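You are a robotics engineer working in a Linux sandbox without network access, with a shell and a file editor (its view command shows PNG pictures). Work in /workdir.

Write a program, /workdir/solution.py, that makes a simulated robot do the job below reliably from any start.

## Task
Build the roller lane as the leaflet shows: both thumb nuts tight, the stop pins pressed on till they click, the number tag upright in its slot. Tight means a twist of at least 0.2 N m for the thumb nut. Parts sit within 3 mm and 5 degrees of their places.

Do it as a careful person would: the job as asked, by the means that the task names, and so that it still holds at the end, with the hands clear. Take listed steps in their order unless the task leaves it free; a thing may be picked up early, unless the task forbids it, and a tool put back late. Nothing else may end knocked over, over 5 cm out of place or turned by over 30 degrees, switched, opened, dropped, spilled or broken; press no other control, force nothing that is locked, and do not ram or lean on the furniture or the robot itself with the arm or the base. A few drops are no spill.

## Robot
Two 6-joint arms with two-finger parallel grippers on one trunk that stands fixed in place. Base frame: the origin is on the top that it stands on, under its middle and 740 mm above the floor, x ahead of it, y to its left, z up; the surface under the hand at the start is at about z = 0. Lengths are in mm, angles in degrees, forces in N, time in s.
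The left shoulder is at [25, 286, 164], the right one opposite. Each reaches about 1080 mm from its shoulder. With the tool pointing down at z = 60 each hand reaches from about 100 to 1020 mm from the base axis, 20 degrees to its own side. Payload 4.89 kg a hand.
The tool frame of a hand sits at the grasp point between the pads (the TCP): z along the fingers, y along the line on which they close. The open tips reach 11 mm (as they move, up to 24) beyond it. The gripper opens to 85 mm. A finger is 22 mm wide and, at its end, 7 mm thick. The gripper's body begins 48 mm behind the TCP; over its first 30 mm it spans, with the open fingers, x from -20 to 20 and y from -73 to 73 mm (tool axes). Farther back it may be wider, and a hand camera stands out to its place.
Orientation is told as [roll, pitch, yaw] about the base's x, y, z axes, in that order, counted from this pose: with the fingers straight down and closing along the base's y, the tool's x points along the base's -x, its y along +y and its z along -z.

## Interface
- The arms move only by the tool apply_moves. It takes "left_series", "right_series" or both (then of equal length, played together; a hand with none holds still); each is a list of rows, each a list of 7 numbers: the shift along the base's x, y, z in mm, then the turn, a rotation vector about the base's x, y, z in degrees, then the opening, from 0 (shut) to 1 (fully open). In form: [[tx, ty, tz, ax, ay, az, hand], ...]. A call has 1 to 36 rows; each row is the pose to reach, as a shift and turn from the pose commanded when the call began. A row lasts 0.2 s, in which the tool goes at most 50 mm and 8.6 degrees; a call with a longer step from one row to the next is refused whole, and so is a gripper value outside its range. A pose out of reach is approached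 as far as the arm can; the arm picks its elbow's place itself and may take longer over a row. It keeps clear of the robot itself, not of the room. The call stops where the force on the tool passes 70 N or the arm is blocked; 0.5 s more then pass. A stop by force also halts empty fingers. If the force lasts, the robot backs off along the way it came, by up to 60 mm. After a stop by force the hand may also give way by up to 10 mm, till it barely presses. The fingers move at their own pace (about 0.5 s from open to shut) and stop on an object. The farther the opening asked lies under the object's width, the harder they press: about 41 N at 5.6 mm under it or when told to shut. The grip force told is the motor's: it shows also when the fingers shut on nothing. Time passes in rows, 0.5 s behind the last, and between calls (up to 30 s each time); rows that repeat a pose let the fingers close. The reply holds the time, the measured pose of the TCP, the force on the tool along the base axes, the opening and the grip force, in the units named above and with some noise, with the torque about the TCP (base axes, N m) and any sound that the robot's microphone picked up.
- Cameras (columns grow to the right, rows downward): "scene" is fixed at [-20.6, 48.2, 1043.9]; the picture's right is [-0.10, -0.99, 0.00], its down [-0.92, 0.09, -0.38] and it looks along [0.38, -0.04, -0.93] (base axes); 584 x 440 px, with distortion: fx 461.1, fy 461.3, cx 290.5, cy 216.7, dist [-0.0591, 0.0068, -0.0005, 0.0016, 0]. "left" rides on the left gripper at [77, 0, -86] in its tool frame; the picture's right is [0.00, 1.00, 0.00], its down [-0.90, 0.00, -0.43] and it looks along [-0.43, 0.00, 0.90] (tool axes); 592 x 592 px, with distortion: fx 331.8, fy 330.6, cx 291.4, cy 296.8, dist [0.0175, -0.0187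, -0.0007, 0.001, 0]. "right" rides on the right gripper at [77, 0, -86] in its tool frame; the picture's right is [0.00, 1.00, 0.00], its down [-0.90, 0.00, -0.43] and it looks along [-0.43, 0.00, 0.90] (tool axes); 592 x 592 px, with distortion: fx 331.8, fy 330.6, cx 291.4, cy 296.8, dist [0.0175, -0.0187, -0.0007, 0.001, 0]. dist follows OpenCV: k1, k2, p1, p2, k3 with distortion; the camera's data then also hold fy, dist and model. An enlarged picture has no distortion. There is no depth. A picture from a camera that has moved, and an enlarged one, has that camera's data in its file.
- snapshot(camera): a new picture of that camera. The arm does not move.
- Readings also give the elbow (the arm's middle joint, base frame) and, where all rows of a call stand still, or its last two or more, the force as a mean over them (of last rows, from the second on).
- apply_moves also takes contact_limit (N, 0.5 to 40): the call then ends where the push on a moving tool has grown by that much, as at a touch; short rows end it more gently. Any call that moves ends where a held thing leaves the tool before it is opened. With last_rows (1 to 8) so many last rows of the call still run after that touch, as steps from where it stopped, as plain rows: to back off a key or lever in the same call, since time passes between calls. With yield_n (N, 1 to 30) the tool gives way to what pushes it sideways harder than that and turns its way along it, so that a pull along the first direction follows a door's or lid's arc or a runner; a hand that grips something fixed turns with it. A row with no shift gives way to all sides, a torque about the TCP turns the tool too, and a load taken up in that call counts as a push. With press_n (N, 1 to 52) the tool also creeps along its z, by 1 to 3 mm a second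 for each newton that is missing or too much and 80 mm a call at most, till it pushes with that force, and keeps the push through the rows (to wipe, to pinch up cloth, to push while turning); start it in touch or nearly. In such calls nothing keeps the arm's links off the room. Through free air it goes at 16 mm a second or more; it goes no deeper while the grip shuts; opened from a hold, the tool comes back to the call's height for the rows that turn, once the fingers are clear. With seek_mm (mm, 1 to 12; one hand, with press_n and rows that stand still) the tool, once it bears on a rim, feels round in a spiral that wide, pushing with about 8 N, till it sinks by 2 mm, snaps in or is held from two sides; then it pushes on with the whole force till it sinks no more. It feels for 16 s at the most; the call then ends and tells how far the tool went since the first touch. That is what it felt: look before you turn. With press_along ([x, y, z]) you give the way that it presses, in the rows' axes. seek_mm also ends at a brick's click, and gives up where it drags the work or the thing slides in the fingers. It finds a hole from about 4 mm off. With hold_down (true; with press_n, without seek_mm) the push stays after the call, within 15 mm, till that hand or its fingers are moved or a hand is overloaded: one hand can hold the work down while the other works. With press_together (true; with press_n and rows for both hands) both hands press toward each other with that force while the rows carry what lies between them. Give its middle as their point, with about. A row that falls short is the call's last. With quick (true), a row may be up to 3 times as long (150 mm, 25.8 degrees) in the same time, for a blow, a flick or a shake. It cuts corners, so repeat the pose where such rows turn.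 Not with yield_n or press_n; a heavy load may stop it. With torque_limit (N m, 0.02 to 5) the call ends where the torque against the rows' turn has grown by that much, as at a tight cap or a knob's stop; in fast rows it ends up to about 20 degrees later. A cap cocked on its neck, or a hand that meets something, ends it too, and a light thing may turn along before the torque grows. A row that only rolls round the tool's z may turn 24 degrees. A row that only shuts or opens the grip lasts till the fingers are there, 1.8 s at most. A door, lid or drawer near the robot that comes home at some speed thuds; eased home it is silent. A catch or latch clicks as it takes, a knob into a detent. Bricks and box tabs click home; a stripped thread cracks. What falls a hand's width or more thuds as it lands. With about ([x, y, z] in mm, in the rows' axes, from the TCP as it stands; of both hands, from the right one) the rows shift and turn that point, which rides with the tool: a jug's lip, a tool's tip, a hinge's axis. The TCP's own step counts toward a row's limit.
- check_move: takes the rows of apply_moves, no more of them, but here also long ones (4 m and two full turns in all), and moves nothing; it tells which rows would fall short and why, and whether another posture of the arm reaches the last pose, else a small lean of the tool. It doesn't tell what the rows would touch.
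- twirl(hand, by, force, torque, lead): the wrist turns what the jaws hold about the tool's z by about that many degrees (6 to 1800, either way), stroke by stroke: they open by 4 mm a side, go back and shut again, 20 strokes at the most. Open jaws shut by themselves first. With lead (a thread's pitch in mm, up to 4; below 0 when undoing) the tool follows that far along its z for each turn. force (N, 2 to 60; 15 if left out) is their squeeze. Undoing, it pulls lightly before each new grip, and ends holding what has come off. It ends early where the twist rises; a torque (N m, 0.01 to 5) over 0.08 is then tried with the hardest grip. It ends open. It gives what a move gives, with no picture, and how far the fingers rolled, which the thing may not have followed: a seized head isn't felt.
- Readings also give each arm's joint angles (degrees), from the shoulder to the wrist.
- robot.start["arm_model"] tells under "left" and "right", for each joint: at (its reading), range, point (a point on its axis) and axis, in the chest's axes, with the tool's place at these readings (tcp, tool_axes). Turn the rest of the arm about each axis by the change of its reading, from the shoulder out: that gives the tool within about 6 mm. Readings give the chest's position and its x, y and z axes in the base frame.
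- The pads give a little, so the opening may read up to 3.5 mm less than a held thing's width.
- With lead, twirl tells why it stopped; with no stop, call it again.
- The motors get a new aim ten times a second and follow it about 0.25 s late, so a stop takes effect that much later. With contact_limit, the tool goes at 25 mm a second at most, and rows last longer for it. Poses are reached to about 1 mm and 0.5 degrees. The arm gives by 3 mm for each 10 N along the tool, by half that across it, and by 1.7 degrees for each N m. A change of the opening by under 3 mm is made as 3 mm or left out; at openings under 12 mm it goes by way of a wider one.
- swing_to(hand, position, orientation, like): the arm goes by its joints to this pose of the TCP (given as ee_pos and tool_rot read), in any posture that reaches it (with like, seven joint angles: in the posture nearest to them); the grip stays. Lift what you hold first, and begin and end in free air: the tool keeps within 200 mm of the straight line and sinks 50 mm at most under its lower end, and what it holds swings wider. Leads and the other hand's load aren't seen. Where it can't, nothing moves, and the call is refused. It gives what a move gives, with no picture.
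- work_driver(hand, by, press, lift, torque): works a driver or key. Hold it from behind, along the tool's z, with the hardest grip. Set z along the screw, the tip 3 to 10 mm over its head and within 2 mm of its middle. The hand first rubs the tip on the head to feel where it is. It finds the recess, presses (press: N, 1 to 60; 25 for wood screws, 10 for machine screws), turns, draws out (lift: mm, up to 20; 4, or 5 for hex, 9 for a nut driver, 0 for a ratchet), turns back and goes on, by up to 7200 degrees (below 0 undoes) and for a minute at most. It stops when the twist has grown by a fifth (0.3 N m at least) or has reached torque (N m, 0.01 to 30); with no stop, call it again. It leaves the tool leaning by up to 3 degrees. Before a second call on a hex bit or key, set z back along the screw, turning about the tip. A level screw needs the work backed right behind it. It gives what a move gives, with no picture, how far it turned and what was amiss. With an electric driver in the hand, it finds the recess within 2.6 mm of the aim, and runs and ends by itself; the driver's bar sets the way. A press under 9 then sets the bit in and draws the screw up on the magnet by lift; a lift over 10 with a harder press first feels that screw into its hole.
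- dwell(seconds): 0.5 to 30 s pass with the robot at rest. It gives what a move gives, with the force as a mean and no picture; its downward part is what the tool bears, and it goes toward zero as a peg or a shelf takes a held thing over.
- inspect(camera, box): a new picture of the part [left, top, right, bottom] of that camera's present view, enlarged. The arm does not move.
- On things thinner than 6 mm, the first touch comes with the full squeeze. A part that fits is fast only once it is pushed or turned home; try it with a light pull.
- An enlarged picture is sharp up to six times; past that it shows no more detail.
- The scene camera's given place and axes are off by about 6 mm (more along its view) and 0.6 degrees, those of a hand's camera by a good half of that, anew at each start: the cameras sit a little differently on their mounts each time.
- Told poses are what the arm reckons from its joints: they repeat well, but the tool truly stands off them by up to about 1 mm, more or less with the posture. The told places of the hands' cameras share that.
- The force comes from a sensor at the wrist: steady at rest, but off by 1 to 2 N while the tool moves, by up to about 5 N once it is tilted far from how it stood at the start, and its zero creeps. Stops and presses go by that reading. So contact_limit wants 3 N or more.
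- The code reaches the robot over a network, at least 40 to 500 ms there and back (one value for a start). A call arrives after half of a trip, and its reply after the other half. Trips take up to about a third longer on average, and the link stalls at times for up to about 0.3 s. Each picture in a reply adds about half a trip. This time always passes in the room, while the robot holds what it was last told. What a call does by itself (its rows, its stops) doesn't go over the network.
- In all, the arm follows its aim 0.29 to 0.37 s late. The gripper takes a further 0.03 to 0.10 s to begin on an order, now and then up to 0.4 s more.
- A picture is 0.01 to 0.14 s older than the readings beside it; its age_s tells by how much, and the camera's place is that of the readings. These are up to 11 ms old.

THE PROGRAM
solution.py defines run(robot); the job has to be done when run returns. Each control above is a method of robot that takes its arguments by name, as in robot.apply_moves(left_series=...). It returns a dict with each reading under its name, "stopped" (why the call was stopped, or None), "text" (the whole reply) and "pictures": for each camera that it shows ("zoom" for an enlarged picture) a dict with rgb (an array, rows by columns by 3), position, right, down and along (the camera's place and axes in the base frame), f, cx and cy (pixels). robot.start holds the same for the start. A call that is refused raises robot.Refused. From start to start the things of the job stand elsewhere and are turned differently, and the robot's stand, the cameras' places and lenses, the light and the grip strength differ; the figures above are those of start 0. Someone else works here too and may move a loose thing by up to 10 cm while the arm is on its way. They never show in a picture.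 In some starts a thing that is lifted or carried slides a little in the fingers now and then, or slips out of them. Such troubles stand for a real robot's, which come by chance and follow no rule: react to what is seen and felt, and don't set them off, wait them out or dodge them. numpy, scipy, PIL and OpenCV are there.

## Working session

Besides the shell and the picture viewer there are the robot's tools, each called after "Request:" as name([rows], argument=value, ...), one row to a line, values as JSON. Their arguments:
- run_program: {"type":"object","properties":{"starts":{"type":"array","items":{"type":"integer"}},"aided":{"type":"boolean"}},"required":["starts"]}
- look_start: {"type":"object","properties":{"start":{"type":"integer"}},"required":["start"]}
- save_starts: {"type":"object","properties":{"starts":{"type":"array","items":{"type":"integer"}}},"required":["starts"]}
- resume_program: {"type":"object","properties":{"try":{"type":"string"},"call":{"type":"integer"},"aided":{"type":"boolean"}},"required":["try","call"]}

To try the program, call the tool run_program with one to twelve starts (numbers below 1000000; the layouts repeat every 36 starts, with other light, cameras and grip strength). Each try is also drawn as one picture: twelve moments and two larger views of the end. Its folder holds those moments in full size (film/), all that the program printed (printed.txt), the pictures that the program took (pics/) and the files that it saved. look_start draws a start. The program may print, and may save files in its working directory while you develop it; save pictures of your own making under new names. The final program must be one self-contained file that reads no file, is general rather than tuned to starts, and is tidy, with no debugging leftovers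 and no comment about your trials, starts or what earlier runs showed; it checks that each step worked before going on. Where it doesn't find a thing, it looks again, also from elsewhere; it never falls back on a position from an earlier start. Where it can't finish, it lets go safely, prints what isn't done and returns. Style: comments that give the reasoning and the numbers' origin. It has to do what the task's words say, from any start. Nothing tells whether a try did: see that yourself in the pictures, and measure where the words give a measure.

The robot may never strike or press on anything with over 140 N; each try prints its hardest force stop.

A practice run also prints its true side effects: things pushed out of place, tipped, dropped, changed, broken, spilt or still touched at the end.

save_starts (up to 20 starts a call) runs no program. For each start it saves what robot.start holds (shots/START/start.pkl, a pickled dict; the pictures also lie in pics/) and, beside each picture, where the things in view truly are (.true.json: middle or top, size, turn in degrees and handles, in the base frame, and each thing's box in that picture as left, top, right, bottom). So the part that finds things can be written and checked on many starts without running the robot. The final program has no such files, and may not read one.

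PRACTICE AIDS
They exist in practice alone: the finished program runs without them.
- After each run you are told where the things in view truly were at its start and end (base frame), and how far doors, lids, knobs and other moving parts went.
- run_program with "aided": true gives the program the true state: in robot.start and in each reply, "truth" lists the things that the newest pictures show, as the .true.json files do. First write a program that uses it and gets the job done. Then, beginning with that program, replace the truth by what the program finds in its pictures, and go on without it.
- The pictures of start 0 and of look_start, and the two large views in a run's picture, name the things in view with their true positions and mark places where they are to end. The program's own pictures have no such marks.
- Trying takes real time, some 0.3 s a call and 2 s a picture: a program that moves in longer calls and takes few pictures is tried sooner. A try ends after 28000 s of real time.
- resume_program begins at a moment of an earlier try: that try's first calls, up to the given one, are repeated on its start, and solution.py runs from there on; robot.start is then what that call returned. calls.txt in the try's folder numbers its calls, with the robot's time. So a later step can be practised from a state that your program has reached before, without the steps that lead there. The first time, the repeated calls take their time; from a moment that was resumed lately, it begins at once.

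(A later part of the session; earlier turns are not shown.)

View /workdir/tmp/s.png

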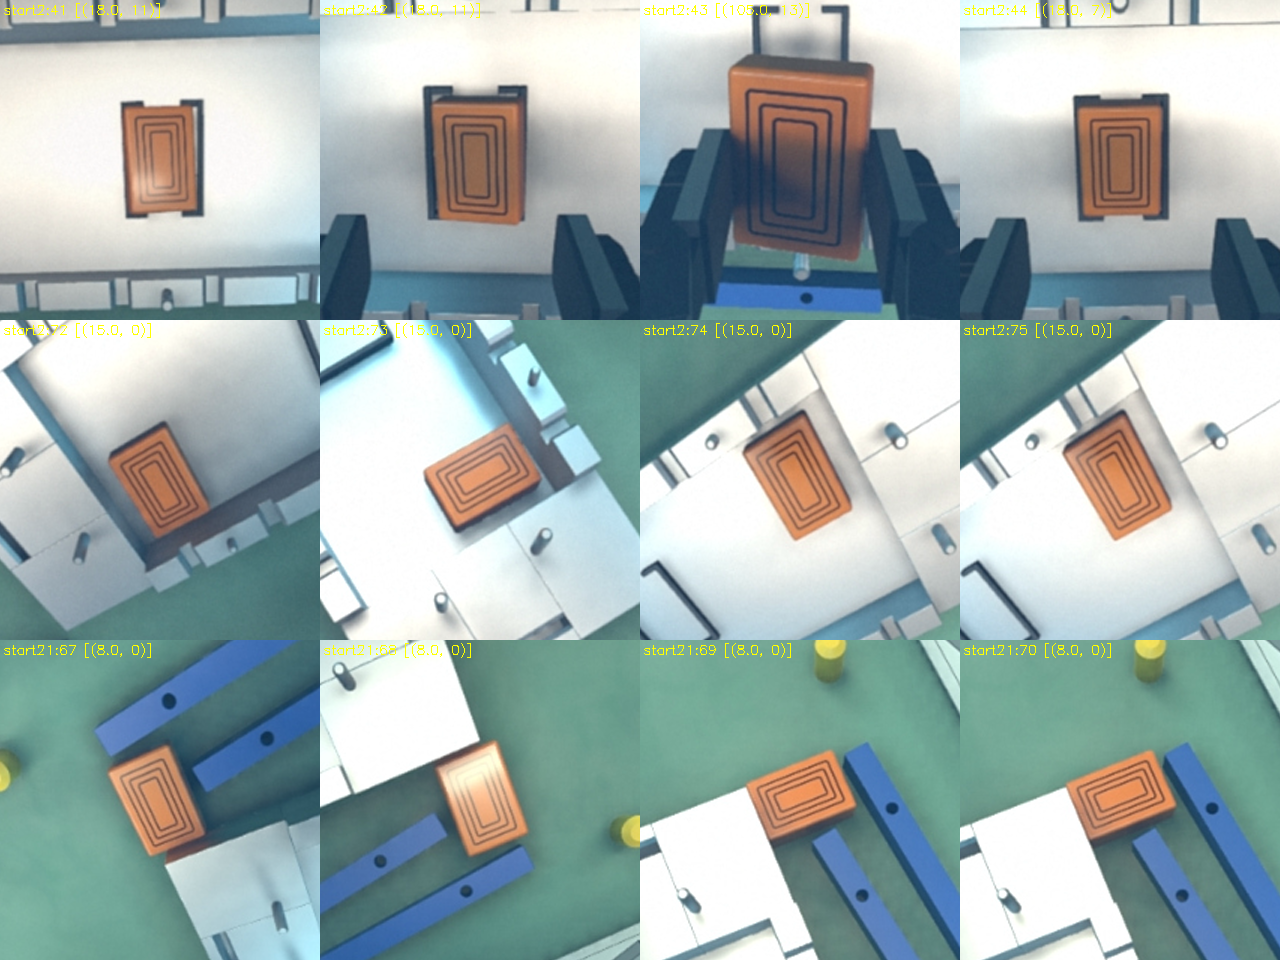

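```bash
cd /workdir && wc -l src/*.py && cat src/k_job.py
```

```text
   240 src/a_geom.py
   199 src/b_parts.py
   329 src/c_view.py
   225 src/d_arm.py
   166 src/f_room.py
   240 src/g_plan.py
   264 src/h_eyes.py
   230 src/i_find.py
   348 src/k_job.py
  2241 total


# ----------------------------------------------------------------------------------------------
# The job.
# ----------------------------------------------------------------------------------------------

ATTEMPTS = 12  # moves for one part; drawing a roller away from a wall takes three of them
TOUCH = 5.0  # N; the force reading is off by up to 2 N while the tool moves
SEATED = 3.0  # mm; a part that rests on a rim instead stands 6 mm or more proud
ON_STUD = 9.0  # mm; a nut takes the thread 6 mm over its seat, and the stud's tip is 12 mm over it
SLID = 9.0  # mm by which a small part may have slid between the pads unseen; it is held by 12 to 14
THREAD = 1.0  # mm a turn (M6)
SNUG = 0.1  # N m; well over the twist of a nut that runs freely
TIGHT = 0.3  # N m; 0.2 is asked for, and the twist is read to within 0.03
DOWNWARD = [0, 0, -1]


class Job(Finder):
    def __init__(self, robot):
        super().__init__(robot)
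        self.planner = Planner(self.room)
        self.faults = []  # of parts that are in their places

    def choose(self, kind, place):
        """A plan for the step, with its arm ready. Changing arms costs some time, a first use more."""
        things = [t for t in self.things if t.kind is kind]
        mapped_anew = False
        while True:
            arms = {arm: 0 if arm is self.arm else 1.5 if arm.calibrated else 3 for arm in self.arms}
            plan = self.planner.plan(things, self.frame.at @ place, arms)
            unsure = [t for t in things if not t.examined and not t.carrier]
            if plan:
                self.switch_to(plan.arm)
                if plan.arm.calibrated:
                    return plan
                self.calibrate()
            elif unsure:  # the overviews' places are off by some mm
                self.find(unsure[0])
            elif mapped_anew:
                raise Hopeless(f"no grip reaches both the {kind.name} and its place")
            else:  # what was hidden, or has been moved since, may count as being in the way
                self.room.map_out([view for places in OVERVIEWS for view in self.overviews(places)])
                self.planner.barred.clear()
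                mapped_anew = True

    def reach(self, T, height):
        """Bring the hand over this tool pose; one that it can't get over isn't planned again."""
        try:
            if max(gap(self.arm.at, raised(T, height))) > 30 or not self.arm.go(raised(T, height)):
                self.travel(self.arm, raised(T, height))
        except Trouble:
            if not self.arm.thing or self.holding():
                self.planner.barred.append((self.arm, T))
            raise

    def lower(self, T, first_touch, beyond):
        """Down till the hand touches something or is so far beyond this tool pose; returns how far
        above the pose it has stopped. It goes slowly from 10 mm before it can first touch, since
        the joints, which stick a little, take that long to fall in line."""
        arm = self.arm
        if arm.go(raised(T, first_touch + 10)):
            arm.go(raised(T, -beyond), step=2, contact_limit=TOUCH)
        return arm.at[2, 3] - T[2, 3]

    def holding(self):
        width = self.arm.grip.width
        return max(width - 3.8, width / 3) < self.arm.opening < width + 2.8  # the pads give by up to 3.5 mm

    def approach(self, plan):
        """Bring the hand over the thing and measure it; returns the tool pose to come down to."""
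        arm, thing, lift = plan.arm, plan.thing, lift_for(plan.thing.kind, plan.start)
        arm.asked = plan.grip.opening
        self.reach(plan.start @ plan.grip.tool, lift)
        thing.at = plan.start
        self.locate(self.look(arm), thing)
        if np.hypot(*gap(plan.start, thing.at)) > 18:
            raise Trouble("it has been moved")
        spare, T, arm.asked = self.planner.leeway(thing, plan.grip)
        if spare < -2:
            raise Trouble("there is too little room beside it")
        self.reach(T, lift)
        return T

    def drag(self, plan):
        """Draw the thing aside, or tip it over, under the shut fingertips."""
        arm, thing = plan.arm, plan.thing
        T, way = self.approach(plan), pose(plan.end[:3, 3] - plan.start[:3, 3])
        force = TOUCH if thing.at[2, 2] > 0.9 else 12  # a tipping edge sinks by 3 mm, and the arm gives 3 mm for 10 N
        if abs(self.lower(T, 1, 3)) < 2.9:
            arm.follow([arm.aim] * 3 + straight(arm.aim, way @ arm.aim, 2), press_n=force, press_along=DOWNWARD)
        else:
            self.planner.barred.append((arm, T))
        arm.go(raised(arm.aim, lift_for(thing.kind, thing.at)), step=10)
        arm.aim = arm.at  # the press has shifted the pose from which rows count
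        thing.lost = True

    def pick(self, plan):
        arm, thing, grip, kind = plan.arm, plan.thing, plan.grip, plan.thing.kind
        T, lift = self.approach(plan), lift_for(kind, plan.start)
        if self.lower(T, kind.shape.extent(thing.at[2, :3]), 0) > 2:
            self.planner.barred.append((arm, T))
            thing.lost = True
            arm.go(raised(arm.aim, lift))
            raise Trouble("the fingers didn't get down beside it")
        arm.set_opening(0)
        arm.thing, arm.grip, arm.held = thing, grip, inv(arm.at) @ thing.at
        arm.held[1, 3] -= apply(arm.held, thing.shape.middle)[1]  # the fingers centre it
        thing.carrier, thing.examined = None, False
        if not self.holding():
            opening, thing.lost = arm.opening, True
            thing.not_at += [thing.at] * (opening < 1)
            self.let_go(lift)
            raise Trouble(f"the fingers shut to {opening:.0f} mm")
        self.draw_out(thing)
        arm.go(raised(arm.aim, lift), step=20)

    def draw_out(self, thing):
        """Take a thing out from under an arm's base. There is room to lift its near end by 7 mm; a
        roller's far end has to rise by 8 degrees more to pass over the tray's wall."""
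        axis = apply(thing.at, thing.shape.middle + np.outer(np.linspace(-1, 1, 41), EY * thing.shape.high))
        for arm in self.arms:
            near = axis[norm((axis - arm.base)[:, :2]).argmin()]
            out = (near - arm.base) * (1, 1, 0)
            short = BASE_RADIUS + 4 + thing.shape.high[0] * norm(np.cross(unit(out), thing.at[:3, 1])) - norm(out)
            if short > 0:
                lifted = shift(*2 * unit(out) + 7 * EZ) @ self.arm.aim
                lean = np.cross(unit(out), EZ) * (8 if thing.shape is ROLLER.shape else 0)
                tilted = pose(near) @ turn(*lean) @ pose(-near) @ lifted
                for T in (lifted, tilted, shift(*short * unit(out)) @ tilted):
                    self.arm.go(T, step=4)

    def let_go(self, lift):
        arm = self.arm
        arm.thing.at = arm.at @ arm.held
        arm.set_opening(arm.grip.opening)
        arm.thing = None
        arm.go(raised(arm.aim, lift), step=20)

    def hover(self, end):
        """Carry the held thing over this pose, and measure how it sits in the fingers now."""
        arm = self.arm
        self.reach(end @ inv(arm.held), lift_for(arm.thing.kind, end) + 15)
        if not self.holding():
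            raise Trouble("it slipped out of the fingers")
        view = self.look(arm)
        if arm.grip.width > 6:  # a tag that is seen edge on shows too little to be measured
            self.in_hand(view, arm.thing)
        if gap(arm.held, inv(arm.grip.tool))[1] > 12:
            raise Trouble("it has swivelled in the fingers")
        return view

    def set_down(self, end):
        """Lay the held thing on the table. If it hangs askew, by 30 degrees say, the table levels it."""
        arm, thing = self.arm, self.arm.thing
        droop = thing.shape.high[1] / 2
        T, lift = end @ arm.grip.tool, lift_for(thing.kind, end) + droop
        self.reach(T, lift)
        self.lower(T, droop + 10, 5)
        self.let_go(lift)
        thing.at = end

    def feel_height(self, view, place):
        """Seen from above, a nut or pin that has slid up or down between the pads looks like one that
        has slid sideways. So it is first set on the tip of its stud or post, 5 mm beside its hole
        along the closing line, on which it can't have slid. The picture tells the rest."""
        arm, thing = self.arm, self.arm.thing
        over, sight = arm.aim, thing.middle - view.eye
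        in_tool = inv(arm.at)
        T = raised(self.frame.at @ place, thing.kind.entry) @ inv(arm.held) @ shift(y=5)
        slid = self.lower(T, SLID, SLID)
        if 1.5 < abs(slid) < SLID - 0.5:  # the touch is good to 1 mm
            arm.held = in_tool @ pose(sight * slid / -sight[2]) @ thing.at
        arm.go(over, step=20)

    def insert(self, place):
        """Lower the held part into its place in the frame, as far as it goes without force."""
        arm, kind = self.arm, self.arm.thing.kind
        seated = {NUT: ON_STUD, PIN: PIN.entry / 2, TAG: SLID}.get(kind, SEATED)
        unseen = SLID if kind is TAG else 0
        height = lift_for(kind, place) + 15
        # One picture gives both the part and its place, so the camera's errors mostly cancel. What
        # is left of them lies along the part's length, so further tries go a little to either side.
        for aside in (0, 0, 1, -1):
            view = self.hover(self.frame.at @ place)
            self.locate_frame(view)
            if kind.round:
                self.feel_height(view, place)
            T = self.frame.at @ place @ shift(y=aside) @ inv(arm.held)
            self.reach(T, height)
            proud = self.lower(T, kind.entry + unseen, 4)
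            if seated < proud < kind.entry + unseen + 2:  # on a rim, or on the tip of a stud or post
                arm.send([arm.aim] * 3, press_n=8, seek_mm=3, press_along=DOWNWARD)
                proud = arm.at[2, 3] - T[2, 3]
            beside = norm((arm.at - T)[:2, 3])  # more than the 3 mm of the search if it has slid off a tip
            if proud < seated and beside < 5 and self.holding():
                return
            arm.go(raised(arm.aim, height - proud), step=20)
        self.planner.barred.append((arm, T))
        raise Trouble(f"it stops {proud:.0f} mm above its place and {beside:.0f} mm beside it")

    def press_on(self):
        """Push the held pin down till it clicks; push fits take 24 N at the most."""
        arm = self.arm
        for force in (28, 40):
            arm.send([arm.aim] * 15, press_n=force, press_along=DOWNWARD)
            if "snap" in arm.heard or "click" in arm.heard:
                break
        else:  # without a click, only a light pull tells whether it is fast
            for _ in range(2):  # the first ends as soon as the push is off
                arm.go(raised(arm.aim, PIN.entry + 5), step=1, contact_limit=TOUCH)
            if not arm.stopped:
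                arm.go(raised(arm.aim, 25))
                raise Trouble("it doesn't click")
        arm.thing.loose = False

    def screw_on(self, stroke):
        """Run the held nut down, stroke by stroke, and tighten it."""
        arm, nut = self.arm, self.arm.at @ self.arm.held
        if max(gap(arm.at, nut @ arm.grip.tool)) > 2:  # it has slid, but stays on the stud for a new grip
            arm.set_opening(arm.grip.opening)
            arm.go(nut @ arm.grip.tool)
            arm.held = inv(arm.grip.tool)
        first, axis = arm.aim, pose(nut[:3, 3])
        turned, twist, at_seat, slips = 0.0, 0.0, False, 0

        def rolled(angle):
            return raised(axis @ turn(z=-angle) @ inv(axis) @ first, -THREAD * (turned + angle) / 360)

        # 6 turns take it to its seat. A weak grip slips there, but gains a little with each stroke.
        while turned < 11 * 360 and slips < 4:
            begin, zero = arm.at, arm.torque[2]
            if at_seat:
                # The twist rises over some 30 degrees. A stop by torque would twist the nut back,
                # so it is read at rest, between small steps.
                arm.set_opening(0)
                for angle in np.arange(3, min(stroke, 60), 3):
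                    arm.send([rolled(angle)] * 3)
                    twist = max(twist, arm.torque[2] - zero)
                    if twist > TIGHT:
                        break
                if twist > TIGHT:
                    break
                at_seat = twist > SNUG
                slips += at_seat
            else:
                arm.send([arm.aim] + [rolled(angle) for angle in np.arange(7.5, stroke + 1, 7.5)], 0, torque_limit=SNUG)
                at_seat = "torque" in arm.stopped
            if not self.holding():
                raise Trouble("it has come off the stud")
            turned += max(wrap(yaw_of(begin) - yaw_of(arm.at)), 10) * (twist < SNUG)
            arm.follow([arm.aim] + straight(arm.aim, rolled(0)), arm.grip.opening)
        arm.thing.loose = twist < SNUG
        if not arm.thing.loose and (twist < 0.2 or turned < 4 * 360):
            self.faults.append(f"a {NUT.name} got to {twist:.2f} N m after {turned / 360:.1f} of its 6 turns")

    def put(self, place, stroke):
        """Fit the held part, let it go, and look whether it has stayed."""
        arm, thing, kind = self.arm, self.arm.thing, self.arm.thing.kind
        arm.heard = ""
        self.insert(place)
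        if kind is NUT:
            self.screw_on(stroke)
        elif kind is PIN:
            self.press_on()
        self.let_go(lift_for(kind, place) + 15)
        thing.at, thing.carrier = self.frame.at @ place, self.frame
        view = self.look(arm)
        self.locate_frame(view)
        if kind.round:  # the twist or the click is surer than a picture, and a fast part must never be pulled at
            thing.lost = thing.loose
        elif kind is TAG:  # a picture from above doesn't show how deep it sits, so it is looked at from all sides
            thing.lost = True
        else:
            thing.lost = not self.recognise(view, thing, thing.at, 5, 3) or not self.in_place(thing, place)

    def in_place(self, thing, place):
        """Whether a thing sits at this place in the frame, with a margin to the 3 mm and 5 degrees."""
        if thing.kind is TAG:  # only its top shows well, and that stands 5 mm or more aside if it leans in the slot
            return same_place(TAG, thing.at @ shift(z=18), self.frame.at @ place @ shift(z=18), 3)
        off = inv(self.frame.at @ place) @ thing.at
        tilt = angle_between(off[:3, 1], EY) if thing.shape is ROLLER.shape else angle_between(off[:3, 2], EZ)
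        spin = 0 if thing.kind.round else abs(wrap(yaw_of(off), 180))
        return norm(off[:3, 3]) < 2.5 and abs(wrap(tilt, 180)) < 4 and spin < 4 and not thing.loose

    def regroup(self):
        """After a mishap: find what isn't where it was, and empty the hand."""
        arm = self.arm
        if arm.thing and not self.holding():
            arm.thing.at, arm.thing.lost, arm.thing = arm.at @ arm.held, True, None
        for thing in self.things:
            if thing.lost:
                self.find(thing)
        if arm.thing:
            self.switch_to(arm)
            spots = self.planner.spots(arm, arm.thing, arm.grip, arm.thing.kind.rest_of(arm.at @ arm.held))
            if not spots:
                raise Trouble("there is no room to lay it down")
            self.set_down(spots[0][1])

    def step(self, kind, place):
        for _ in range(ATTEMPTS):
            try:
                self.regroup()
                for thing in self.things:
                    if thing.kind is kind and self.in_place(thing, place):
                        # From now on it is part of the frame, whose own edges the parts mostly hide.
                        self.frame.shape = self.frame.shape.joined(thing.shape, place)
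                        self.things.remove(thing)
                        return
                plan = self.choose(kind, place)
                if plan.final:
                    end = inv(self.frame.at) @ plan.end
                    self.pick(plan)
                    self.put(end, plan.stroke)
                elif plan.grip.width:
                    self.pick(plan)
                    self.set_down(plan.end)
                else:
                    self.drag(plan)
            except Hopeless:
                raise
            except Trouble as trouble:
                print(f"{kind.name}: {trouble}")
        raise Trouble(f"the {kind.name} wouldn't go into its place")

    def withdraw(self):
        """Lay down what a hand still holds, and draw both arms back."""
        for thing in self.things:
            thing.lost = False
        for action in (self.regroup, *(lambda arm=arm: self.park(arm) for arm in self.arms)):
            try:
                action()
            except (Trouble, self.robot.Refused) as trouble:
                print(f"While withdrawing: {trouble}")


def run(robot):
    job, done = Job(robot), 0
    try:
        job.survey()
        for kind, place in STEPS:
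            job.step(kind, place)
            done += 1
    except (Trouble, robot.Refused) as trouble:
        print(f"Stopped: {trouble}")
    job.withdraw()
    undone = job.faults + [f"{kind.name} not fitted" for kind, _ in STEPS[done:]]
    print("Not done: " + "; ".join(undone) if undone else "The lane is built.")
```

```bash
cd /workdir && cat src/g_plan.py
```

```text
# ----------------------------------------------------------------------------------------------
# Choosing an arm and a grip.
# ----------------------------------------------------------------------------------------------

TILTS = (0, 10, -10, 20, -20, 30, -30, 40, -40)  # about the closing line, to reach beside the robot's own links
CRUISE = 80.0  # a carried thing's underside passes 14 mm over the studs, the highest part of the kit
# Least clearance toward the robot, the kit and foreign things. The first and last may be below
# zero, since the robot's margins are mostly smaller than allowed for and the map errs to safety.
LEAST = np.array([-15, 0, -10])
HALF_FINGER = 11.0
CLOSE = 2.0  # mm; a finger can come down this close beside a measured thing


class Grip:
    """A way to hold a kind of thing, or to touch it with shut fingers; `tool` is the tool's pose
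    in the thing's own axes."""

    def __init__(self, kind, tips, axes, cost=0.0, shut=False):
        self.kind, self.cost = kind, cost
        self.width = 0 if shut else kind.shape.extent(axes[:, 1])
        self.opening = 0 if shut else self.width + kind.slack
        self.tool = pose(tips - tip_depth(self.width) * axes[:, 2], axes)


def upright_grips(kind):
    """Grips, the best first, by which an upright thing can be fitted."""
    found = []
    for tilt, (spin, slide, rise) in itertools.product(TILTS, [(0, 0, 0), *kind.others]):
        height = max(kind.tips + rise, kind.floor + HALF_FINGER * abs(np.sin(np.radians(tilt))))
        cost = abs(tilt) / 10 + abs(slide) / 30 + rise / 4 + spin / 45
        found.append(Grip(kind, (0, slide, height), tool_axes(90 + spin, tilt), cost))
    return sorted(found, key=lambda grip: grip.cost)


def other_grips(kind, before, after):
    """Grips, the best first, that take a thing from one way of resting to another.

    A fallen thing is turned about the closing line, by a hand that leans half that far at either
    end. If it is only to be moved, as when it has rolled up to something, either end will do too."""
    ups, found = (before[2, :3], after[2, :3]), []
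    across = EX if abs(ups[0][2]) > 0.9 else unit(np.cross(ups[0], EZ))
    ways = [(across, 0)]
    if before is after:
        ways = itertools.product((across, np.cross(ups[0], across)), (0, 0.18, -0.18, 0.35, -0.35))
    for (closing, off_middle), lean, side in itertools.product(ways, (0, 8, -8, 20, -20, 35, -35), SIDES):
        along, lengthwise = rot(lean * closing) @ -unit(sum(ups)), np.cross(ups[0], closing)
        axes = np.c_[np.cross(side * closing, along), side * closing, along]
        tips = kind.shape.middle + 7 * along + off_middle * kind.shape.extent(lengthwise) * lengthwise
        for up in ups:
            floor = kind.floor if up[2] > 0.99 else kind.shape.lowest(up)
            if kind is READER:  # it may lie in its pocket either way up, but is turned only on the table
                floor = kind.shape.lowest(up) + kind.floor * (before is after)
            tips = tips + up * max(floor + HALF_FINGER * abs(axes[:, 0] @ up) - tips @ up, 0)
        if kind.shape.extent(closing) + kind.slack < WIDEST and max(along @ up for up in ups) < -0.3:
            found.append(Grip(kind, tips, axes, abs(lean) / 10 + 4 * abs(off_middle)))
    return sorted(found, key=lambda grip: grip.cost)


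def lift_for(kind, at):
    return max(CRUISE - at[2, 3] - kind.shape.lowest(at[2, :3]), 25)


@dataclass
class Plan:
    cost: float
    arm: Arm
    thing: Thing
    grip: Grip
    start: np.ndarray  # the thing's pose where it lies, turned as the grip needs it
    end: np.ndarray  # and where it is to go
    stroke: float = 0.0  # how far the hand can turn a nut from there, in degrees
    final: bool = True  # else it only goes to another spot on the table


class Planner:
    def __init__(self, room):
        self.room = room
        self.barred = []  # (arm, tool pose) that didn't work out

    def costs(self, arm, thing, places, grip, taking=False):
        """What it costs to come down on the thing at each of these poses; infinite if the hand can't.
        To take a thing, the fingers needn't open as far as to let it go."""
        opening = min(grip.opening, grip.width + 2 * CLOSE) if taking else grip.opening
        wanted = (20, 6 + (grip.opening - opening) / 2, 8)
        heights = np.linspace(0, lift_for(thing.kind, places[0]), 4)
        q = arm.joints([raised(P @ grip.tool, h) for P in places for h in heights]).reshape(len(places), -1, 6)
        cost = np.full(len(places), np.inf)
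        reached = np.ptp(q, axis=1).max(1) < 60
        for by, T in self.barred:
            if by is arm:
                reached &= [np.hypot(*gap(P @ grip.tool, T)) > 5 for P in places]
        if reached.any():
            spare = self.room.clearance(arm, q[reached].reshape(-1, 6), opening, without=[thing])
            spare = spare.reshape(-1, len(heights), 3).min(1)
            cramped = np.maximum(wanted - spare, 0) @ (1 / 8, 1 / 2, 1 / 4) + abs(q[reached, 0, 5]) / 400
            cost[reached] = np.where((spare > LEAST).all(1), cramped, np.inf)
        return cost

    def best_turn(self, arm, thing, at, grip, taking=False):
        """Of the poses that are the same to the thing, the cheapest for this grip: (cost, pose)."""
        places = [at @ turn(z=angle) for angle in (thing.kind.turns if abs(at[2, 2]) > 0.9 else [0])]
        cost = self.costs(arm, thing, places, grip, taking)
        return cost.min(), places[cost.argmin()]

    def leeway(self, thing, grip):
        """How the fingers best come down on a measured thing: (mm to spare, tool pose, opening).
        Where there is little room, one of them or both keep close to it."""
        slack, found = grip.opening - grip.width, []
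        close = min(CLOSE, slack / 2)
        for left, right in ((slack / 2, slack / 2), (close, slack - close), (slack - close, close), (close, close)):
            T, opening = thing.at @ grip.tool @ shift(y=(right - left) / 2), grip.width + left + right
            balls = hand_balls(opening)
            points = apply(T, balls[:, :3])
            apart = np.minimum(self.room.from_things(points, [thing]), self.room.from_clutter(points) - LEAST[2])
            found.append((min((apart - balls[:, 3]).min(), CLOSE) - 0.5 * bool(found), T, opening))
        return max(found, key=lambda way: way[0])

    def best_stroke(self, arm, nut, at, grip):
        """Where the hand turns a nut clockwise most freely: (cost, first pose, degrees)."""
        step, longest = 7.5, 18
        places = [at @ turn(z=-step * k) for k in range(round(360 / step) + longest)]
        cost = self.costs(arm, nut, places, grip)
        wrist = arm.joints([P @ grip.tool for P in places])[:, 5]
        cost[1:][abs(np.diff(wrist)) > 180] = np.inf  # the wrist can't pass its end
        best, k, n = min((cost[k:k + n + 1].max() + 3 * (longest / n - 1), k, n)
                         for n in range(4, longest + 1) for k in range(len(places) - longest))
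        return best, places[k], n * step

    def direct(self, thing, at, target, arms):
        """The cheapest way to take the thing from `at` to the target in one grip, or None.

        arms: {arm: what using it costs}."""
        kind, best = thing.kind, None
        upright, rest = kind.rests[0], kind.rest_of(at)
        if rest is not upright and kind is not TAG:  # only a tag can't be stood on the table first
            return None
        grips = upright_grips(kind) if rest is upright else other_grips(kind, rest, upright)
        for grip in grips[:1 if kind is NUT else None]:
            for arm, extra in arms.items():
                if best and best.cost <= grip.cost + extra:
                    continue
                first, start = self.best_turn(arm, thing, at, grip, taking=True)
                if first < np.inf:
                    second, *end = (self.best_stroke if kind is NUT else self.best_turn)(arm, thing, target, grip)
                    cost = first + second + grip.cost + extra
                    if cost < (best.cost if best else np.inf):
                        best = Plan(cost, arm, thing, grip, start, *end)
        return best

    def spots(self, arm, thing, grip, rest):
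        """(cost, pose) on the bare table at which this arm can lay the thing down, the best first."""
        bare, shape = self.room.bare(thing), thing.shape
        outline = np.array([(x, y, z) for x in (shape.low[0], shape.high[0]) for z in (shape.low[2], shape.high[2])
                            for y in np.linspace(shape.low[1], shape.high[1], 9)])
        middles = GRID[::8, ::8][(bare[::8, ::8] > 25) & (GRID[::8, ::8, 0] > 100)]
        # Room around it counts most, then nearness to the line on which both arms work best.
        extras = abs(middles[:, 0] - 400) / 150 + abs(middles[:, 1]) / 300 + norm(middles - thing.middle) / 400
        found = []
        for middle, extra in zip(middles, extras):
            places = [flat(*middle, yaw) @ rest for yaw in range(0, 360, 30)]
            free = np.array([bare[cells(apply(P, outline))].min() for P in places])
            cramped = np.where(free > 15, np.maximum(70 - free, 0) / 15, np.inf)
            found.append((extra + cramped.min(), places, extra + cramped))
        best = []
        for _, places, cost in sorted(found, key=lambda spot: spot[0])[:60]:
            cost = cost + self.costs(arm, thing, places, grip)
            if cost.min() < np.inf:
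                best.append((cost.min(), places[cost.argmin()]))
        return sorted(best, key=lambda spot: spot[0])

    def takes(self, thing, at, arms, turning):
        """(cost, arm, grip, start, next rest) for all ways to take the thing up and, if wanted,
        turn it toward upright by a quarter turn at most."""
        kind = thing.kind
        before = after = kind.rest_of(at)
        if turning:
            after = kind.rests[0] if before[2, 2] > -0.5 else kind.rest_of(turn(*ON_SIDE))
        elif kind is TAG and before is not kind.rests[0]:  # it can't lean on the bare table
            after = kind.rest_of(turn(*ON_FLANK))
        grips = other_grips(kind, before, after) + (upright_grips(kind) if before is kind.rests[0] else [])
        found = []
        for grip, (arm, extra) in itertools.product(grips, arms.items()):
            cost, start = self.best_turn(arm, thing, at, grip, taking=True)
            if cost < np.inf:
                found.append((cost + grip.cost + extra, arm, grip, start, after))
        return sorted(found, key=lambda way: way[0])

    def by_table(self, thing, target, arms):
        """A move to a spot on the table from which the thing can go on, or None."""
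        def onward(at):
            if thing.kind is TAG or at[2, 2] > 0.9:
                plan = self.direct(thing, at, target, arms)
                return plan.cost if plan else np.inf
            return min((way[0] for way in self.takes(thing, at, arms, True)), default=np.inf)

        ways = [(way[0] + 4 * (not turning), *way[1:]) for turning in (False, True)[:1 if thing.kind is TAG else 2]
                for way in self.takes(thing, thing.at, arms, turning)[:3]]
        for cost, arm, grip, start, rest in sorted(ways, key=lambda way: way[0]):
            ends = [(here + onward(end), end) for here, end in self.spots(arm, thing, grip, rest)[:8]]
            total, end = min(ends, key=lambda spot: spot[0], default=(np.inf, None))
            if total < np.inf:
                return Plan(cost, arm, thing, grip, start, end, final=False)
        return None

    def drag(self, thing, arms):
        """For a long thing that lies too near to something for any grip: a move in which the shut
        fingertips press on its top and draw it aside, or None. `end` tells how far they go.
        No grip can turn one that lies on its flank. It tips over, though, if they press only on its
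        front 2.5 mm; from 4 mm on it would slide, with the table's friction of about 0.3."""
        shape, rest, plans = thing.shape, thing.kind.rest_of(thing.at), []
        tipping = rest is not thing.kind.rests[0]
        if not thing.examined or shape.extent(EY) < WIDEST or not tipping and self.takes(thing, thing.at, arms, False):
            return None
        up = rest[2, :3]
        top = shape.middle + up * (shape.extent(up) / 2 - 1)
        leads = [2.5 - shape.middle[2] - HALF_FINGER] if tipping else (8, 5, 2, -1, -3.5, -8)
        for side, hand, lead, arm in itertools.product(SIDES, SIDES, leads, arms):
            out = side * np.cross(EY, up)
            grip = Grip(thing.kind, top - lead * out, np.c_[hand * out, hand * np.cross(out, up), -up], shut=True)
            # A roller goes half as far as the fingertips, and so falls back along them. They begin as
            # far behind its top as there is room, and end before it gets to their edge.
            stroke = 2 * (lead + HALF_FINGER - 2) if shape is ROLLER.shape else 20
            passed = apply(thing.at, np.vstack([shape.core + mm * out for mm in (10, 18, 26)]))
            room = np.minimum(self.room.from_things(passed, [thing]), self.room.from_clutter(passed))
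            if stroke > 8 and room.min() > 2.5:
                end = thing.at @ pose(stroke * out)
                cost = self.costs(arm, thing, [thing.at, end], grip).max() + arms[arm] - stroke / 8
                plans.append(Plan(cost, arm, thing, grip, thing.at, end, final=False))
        return min((plan for plan in plans if plan.cost < np.inf), key=lambda plan: plan.cost, default=None)

    def plan(self, things, target, arms):
        """The next move that brings one of these things to the target or nearer to it, or None."""
        for way in (lambda t: self.direct(t, t.at, target, arms), lambda t: self.by_table(t, target, arms),
                    lambda t: self.drag(t, arms)):
            plans = [plan for plan in map(way, things) if plan]
            if plans:
                return min(plans, key=lambda plan: plan.cost)
        return None
```

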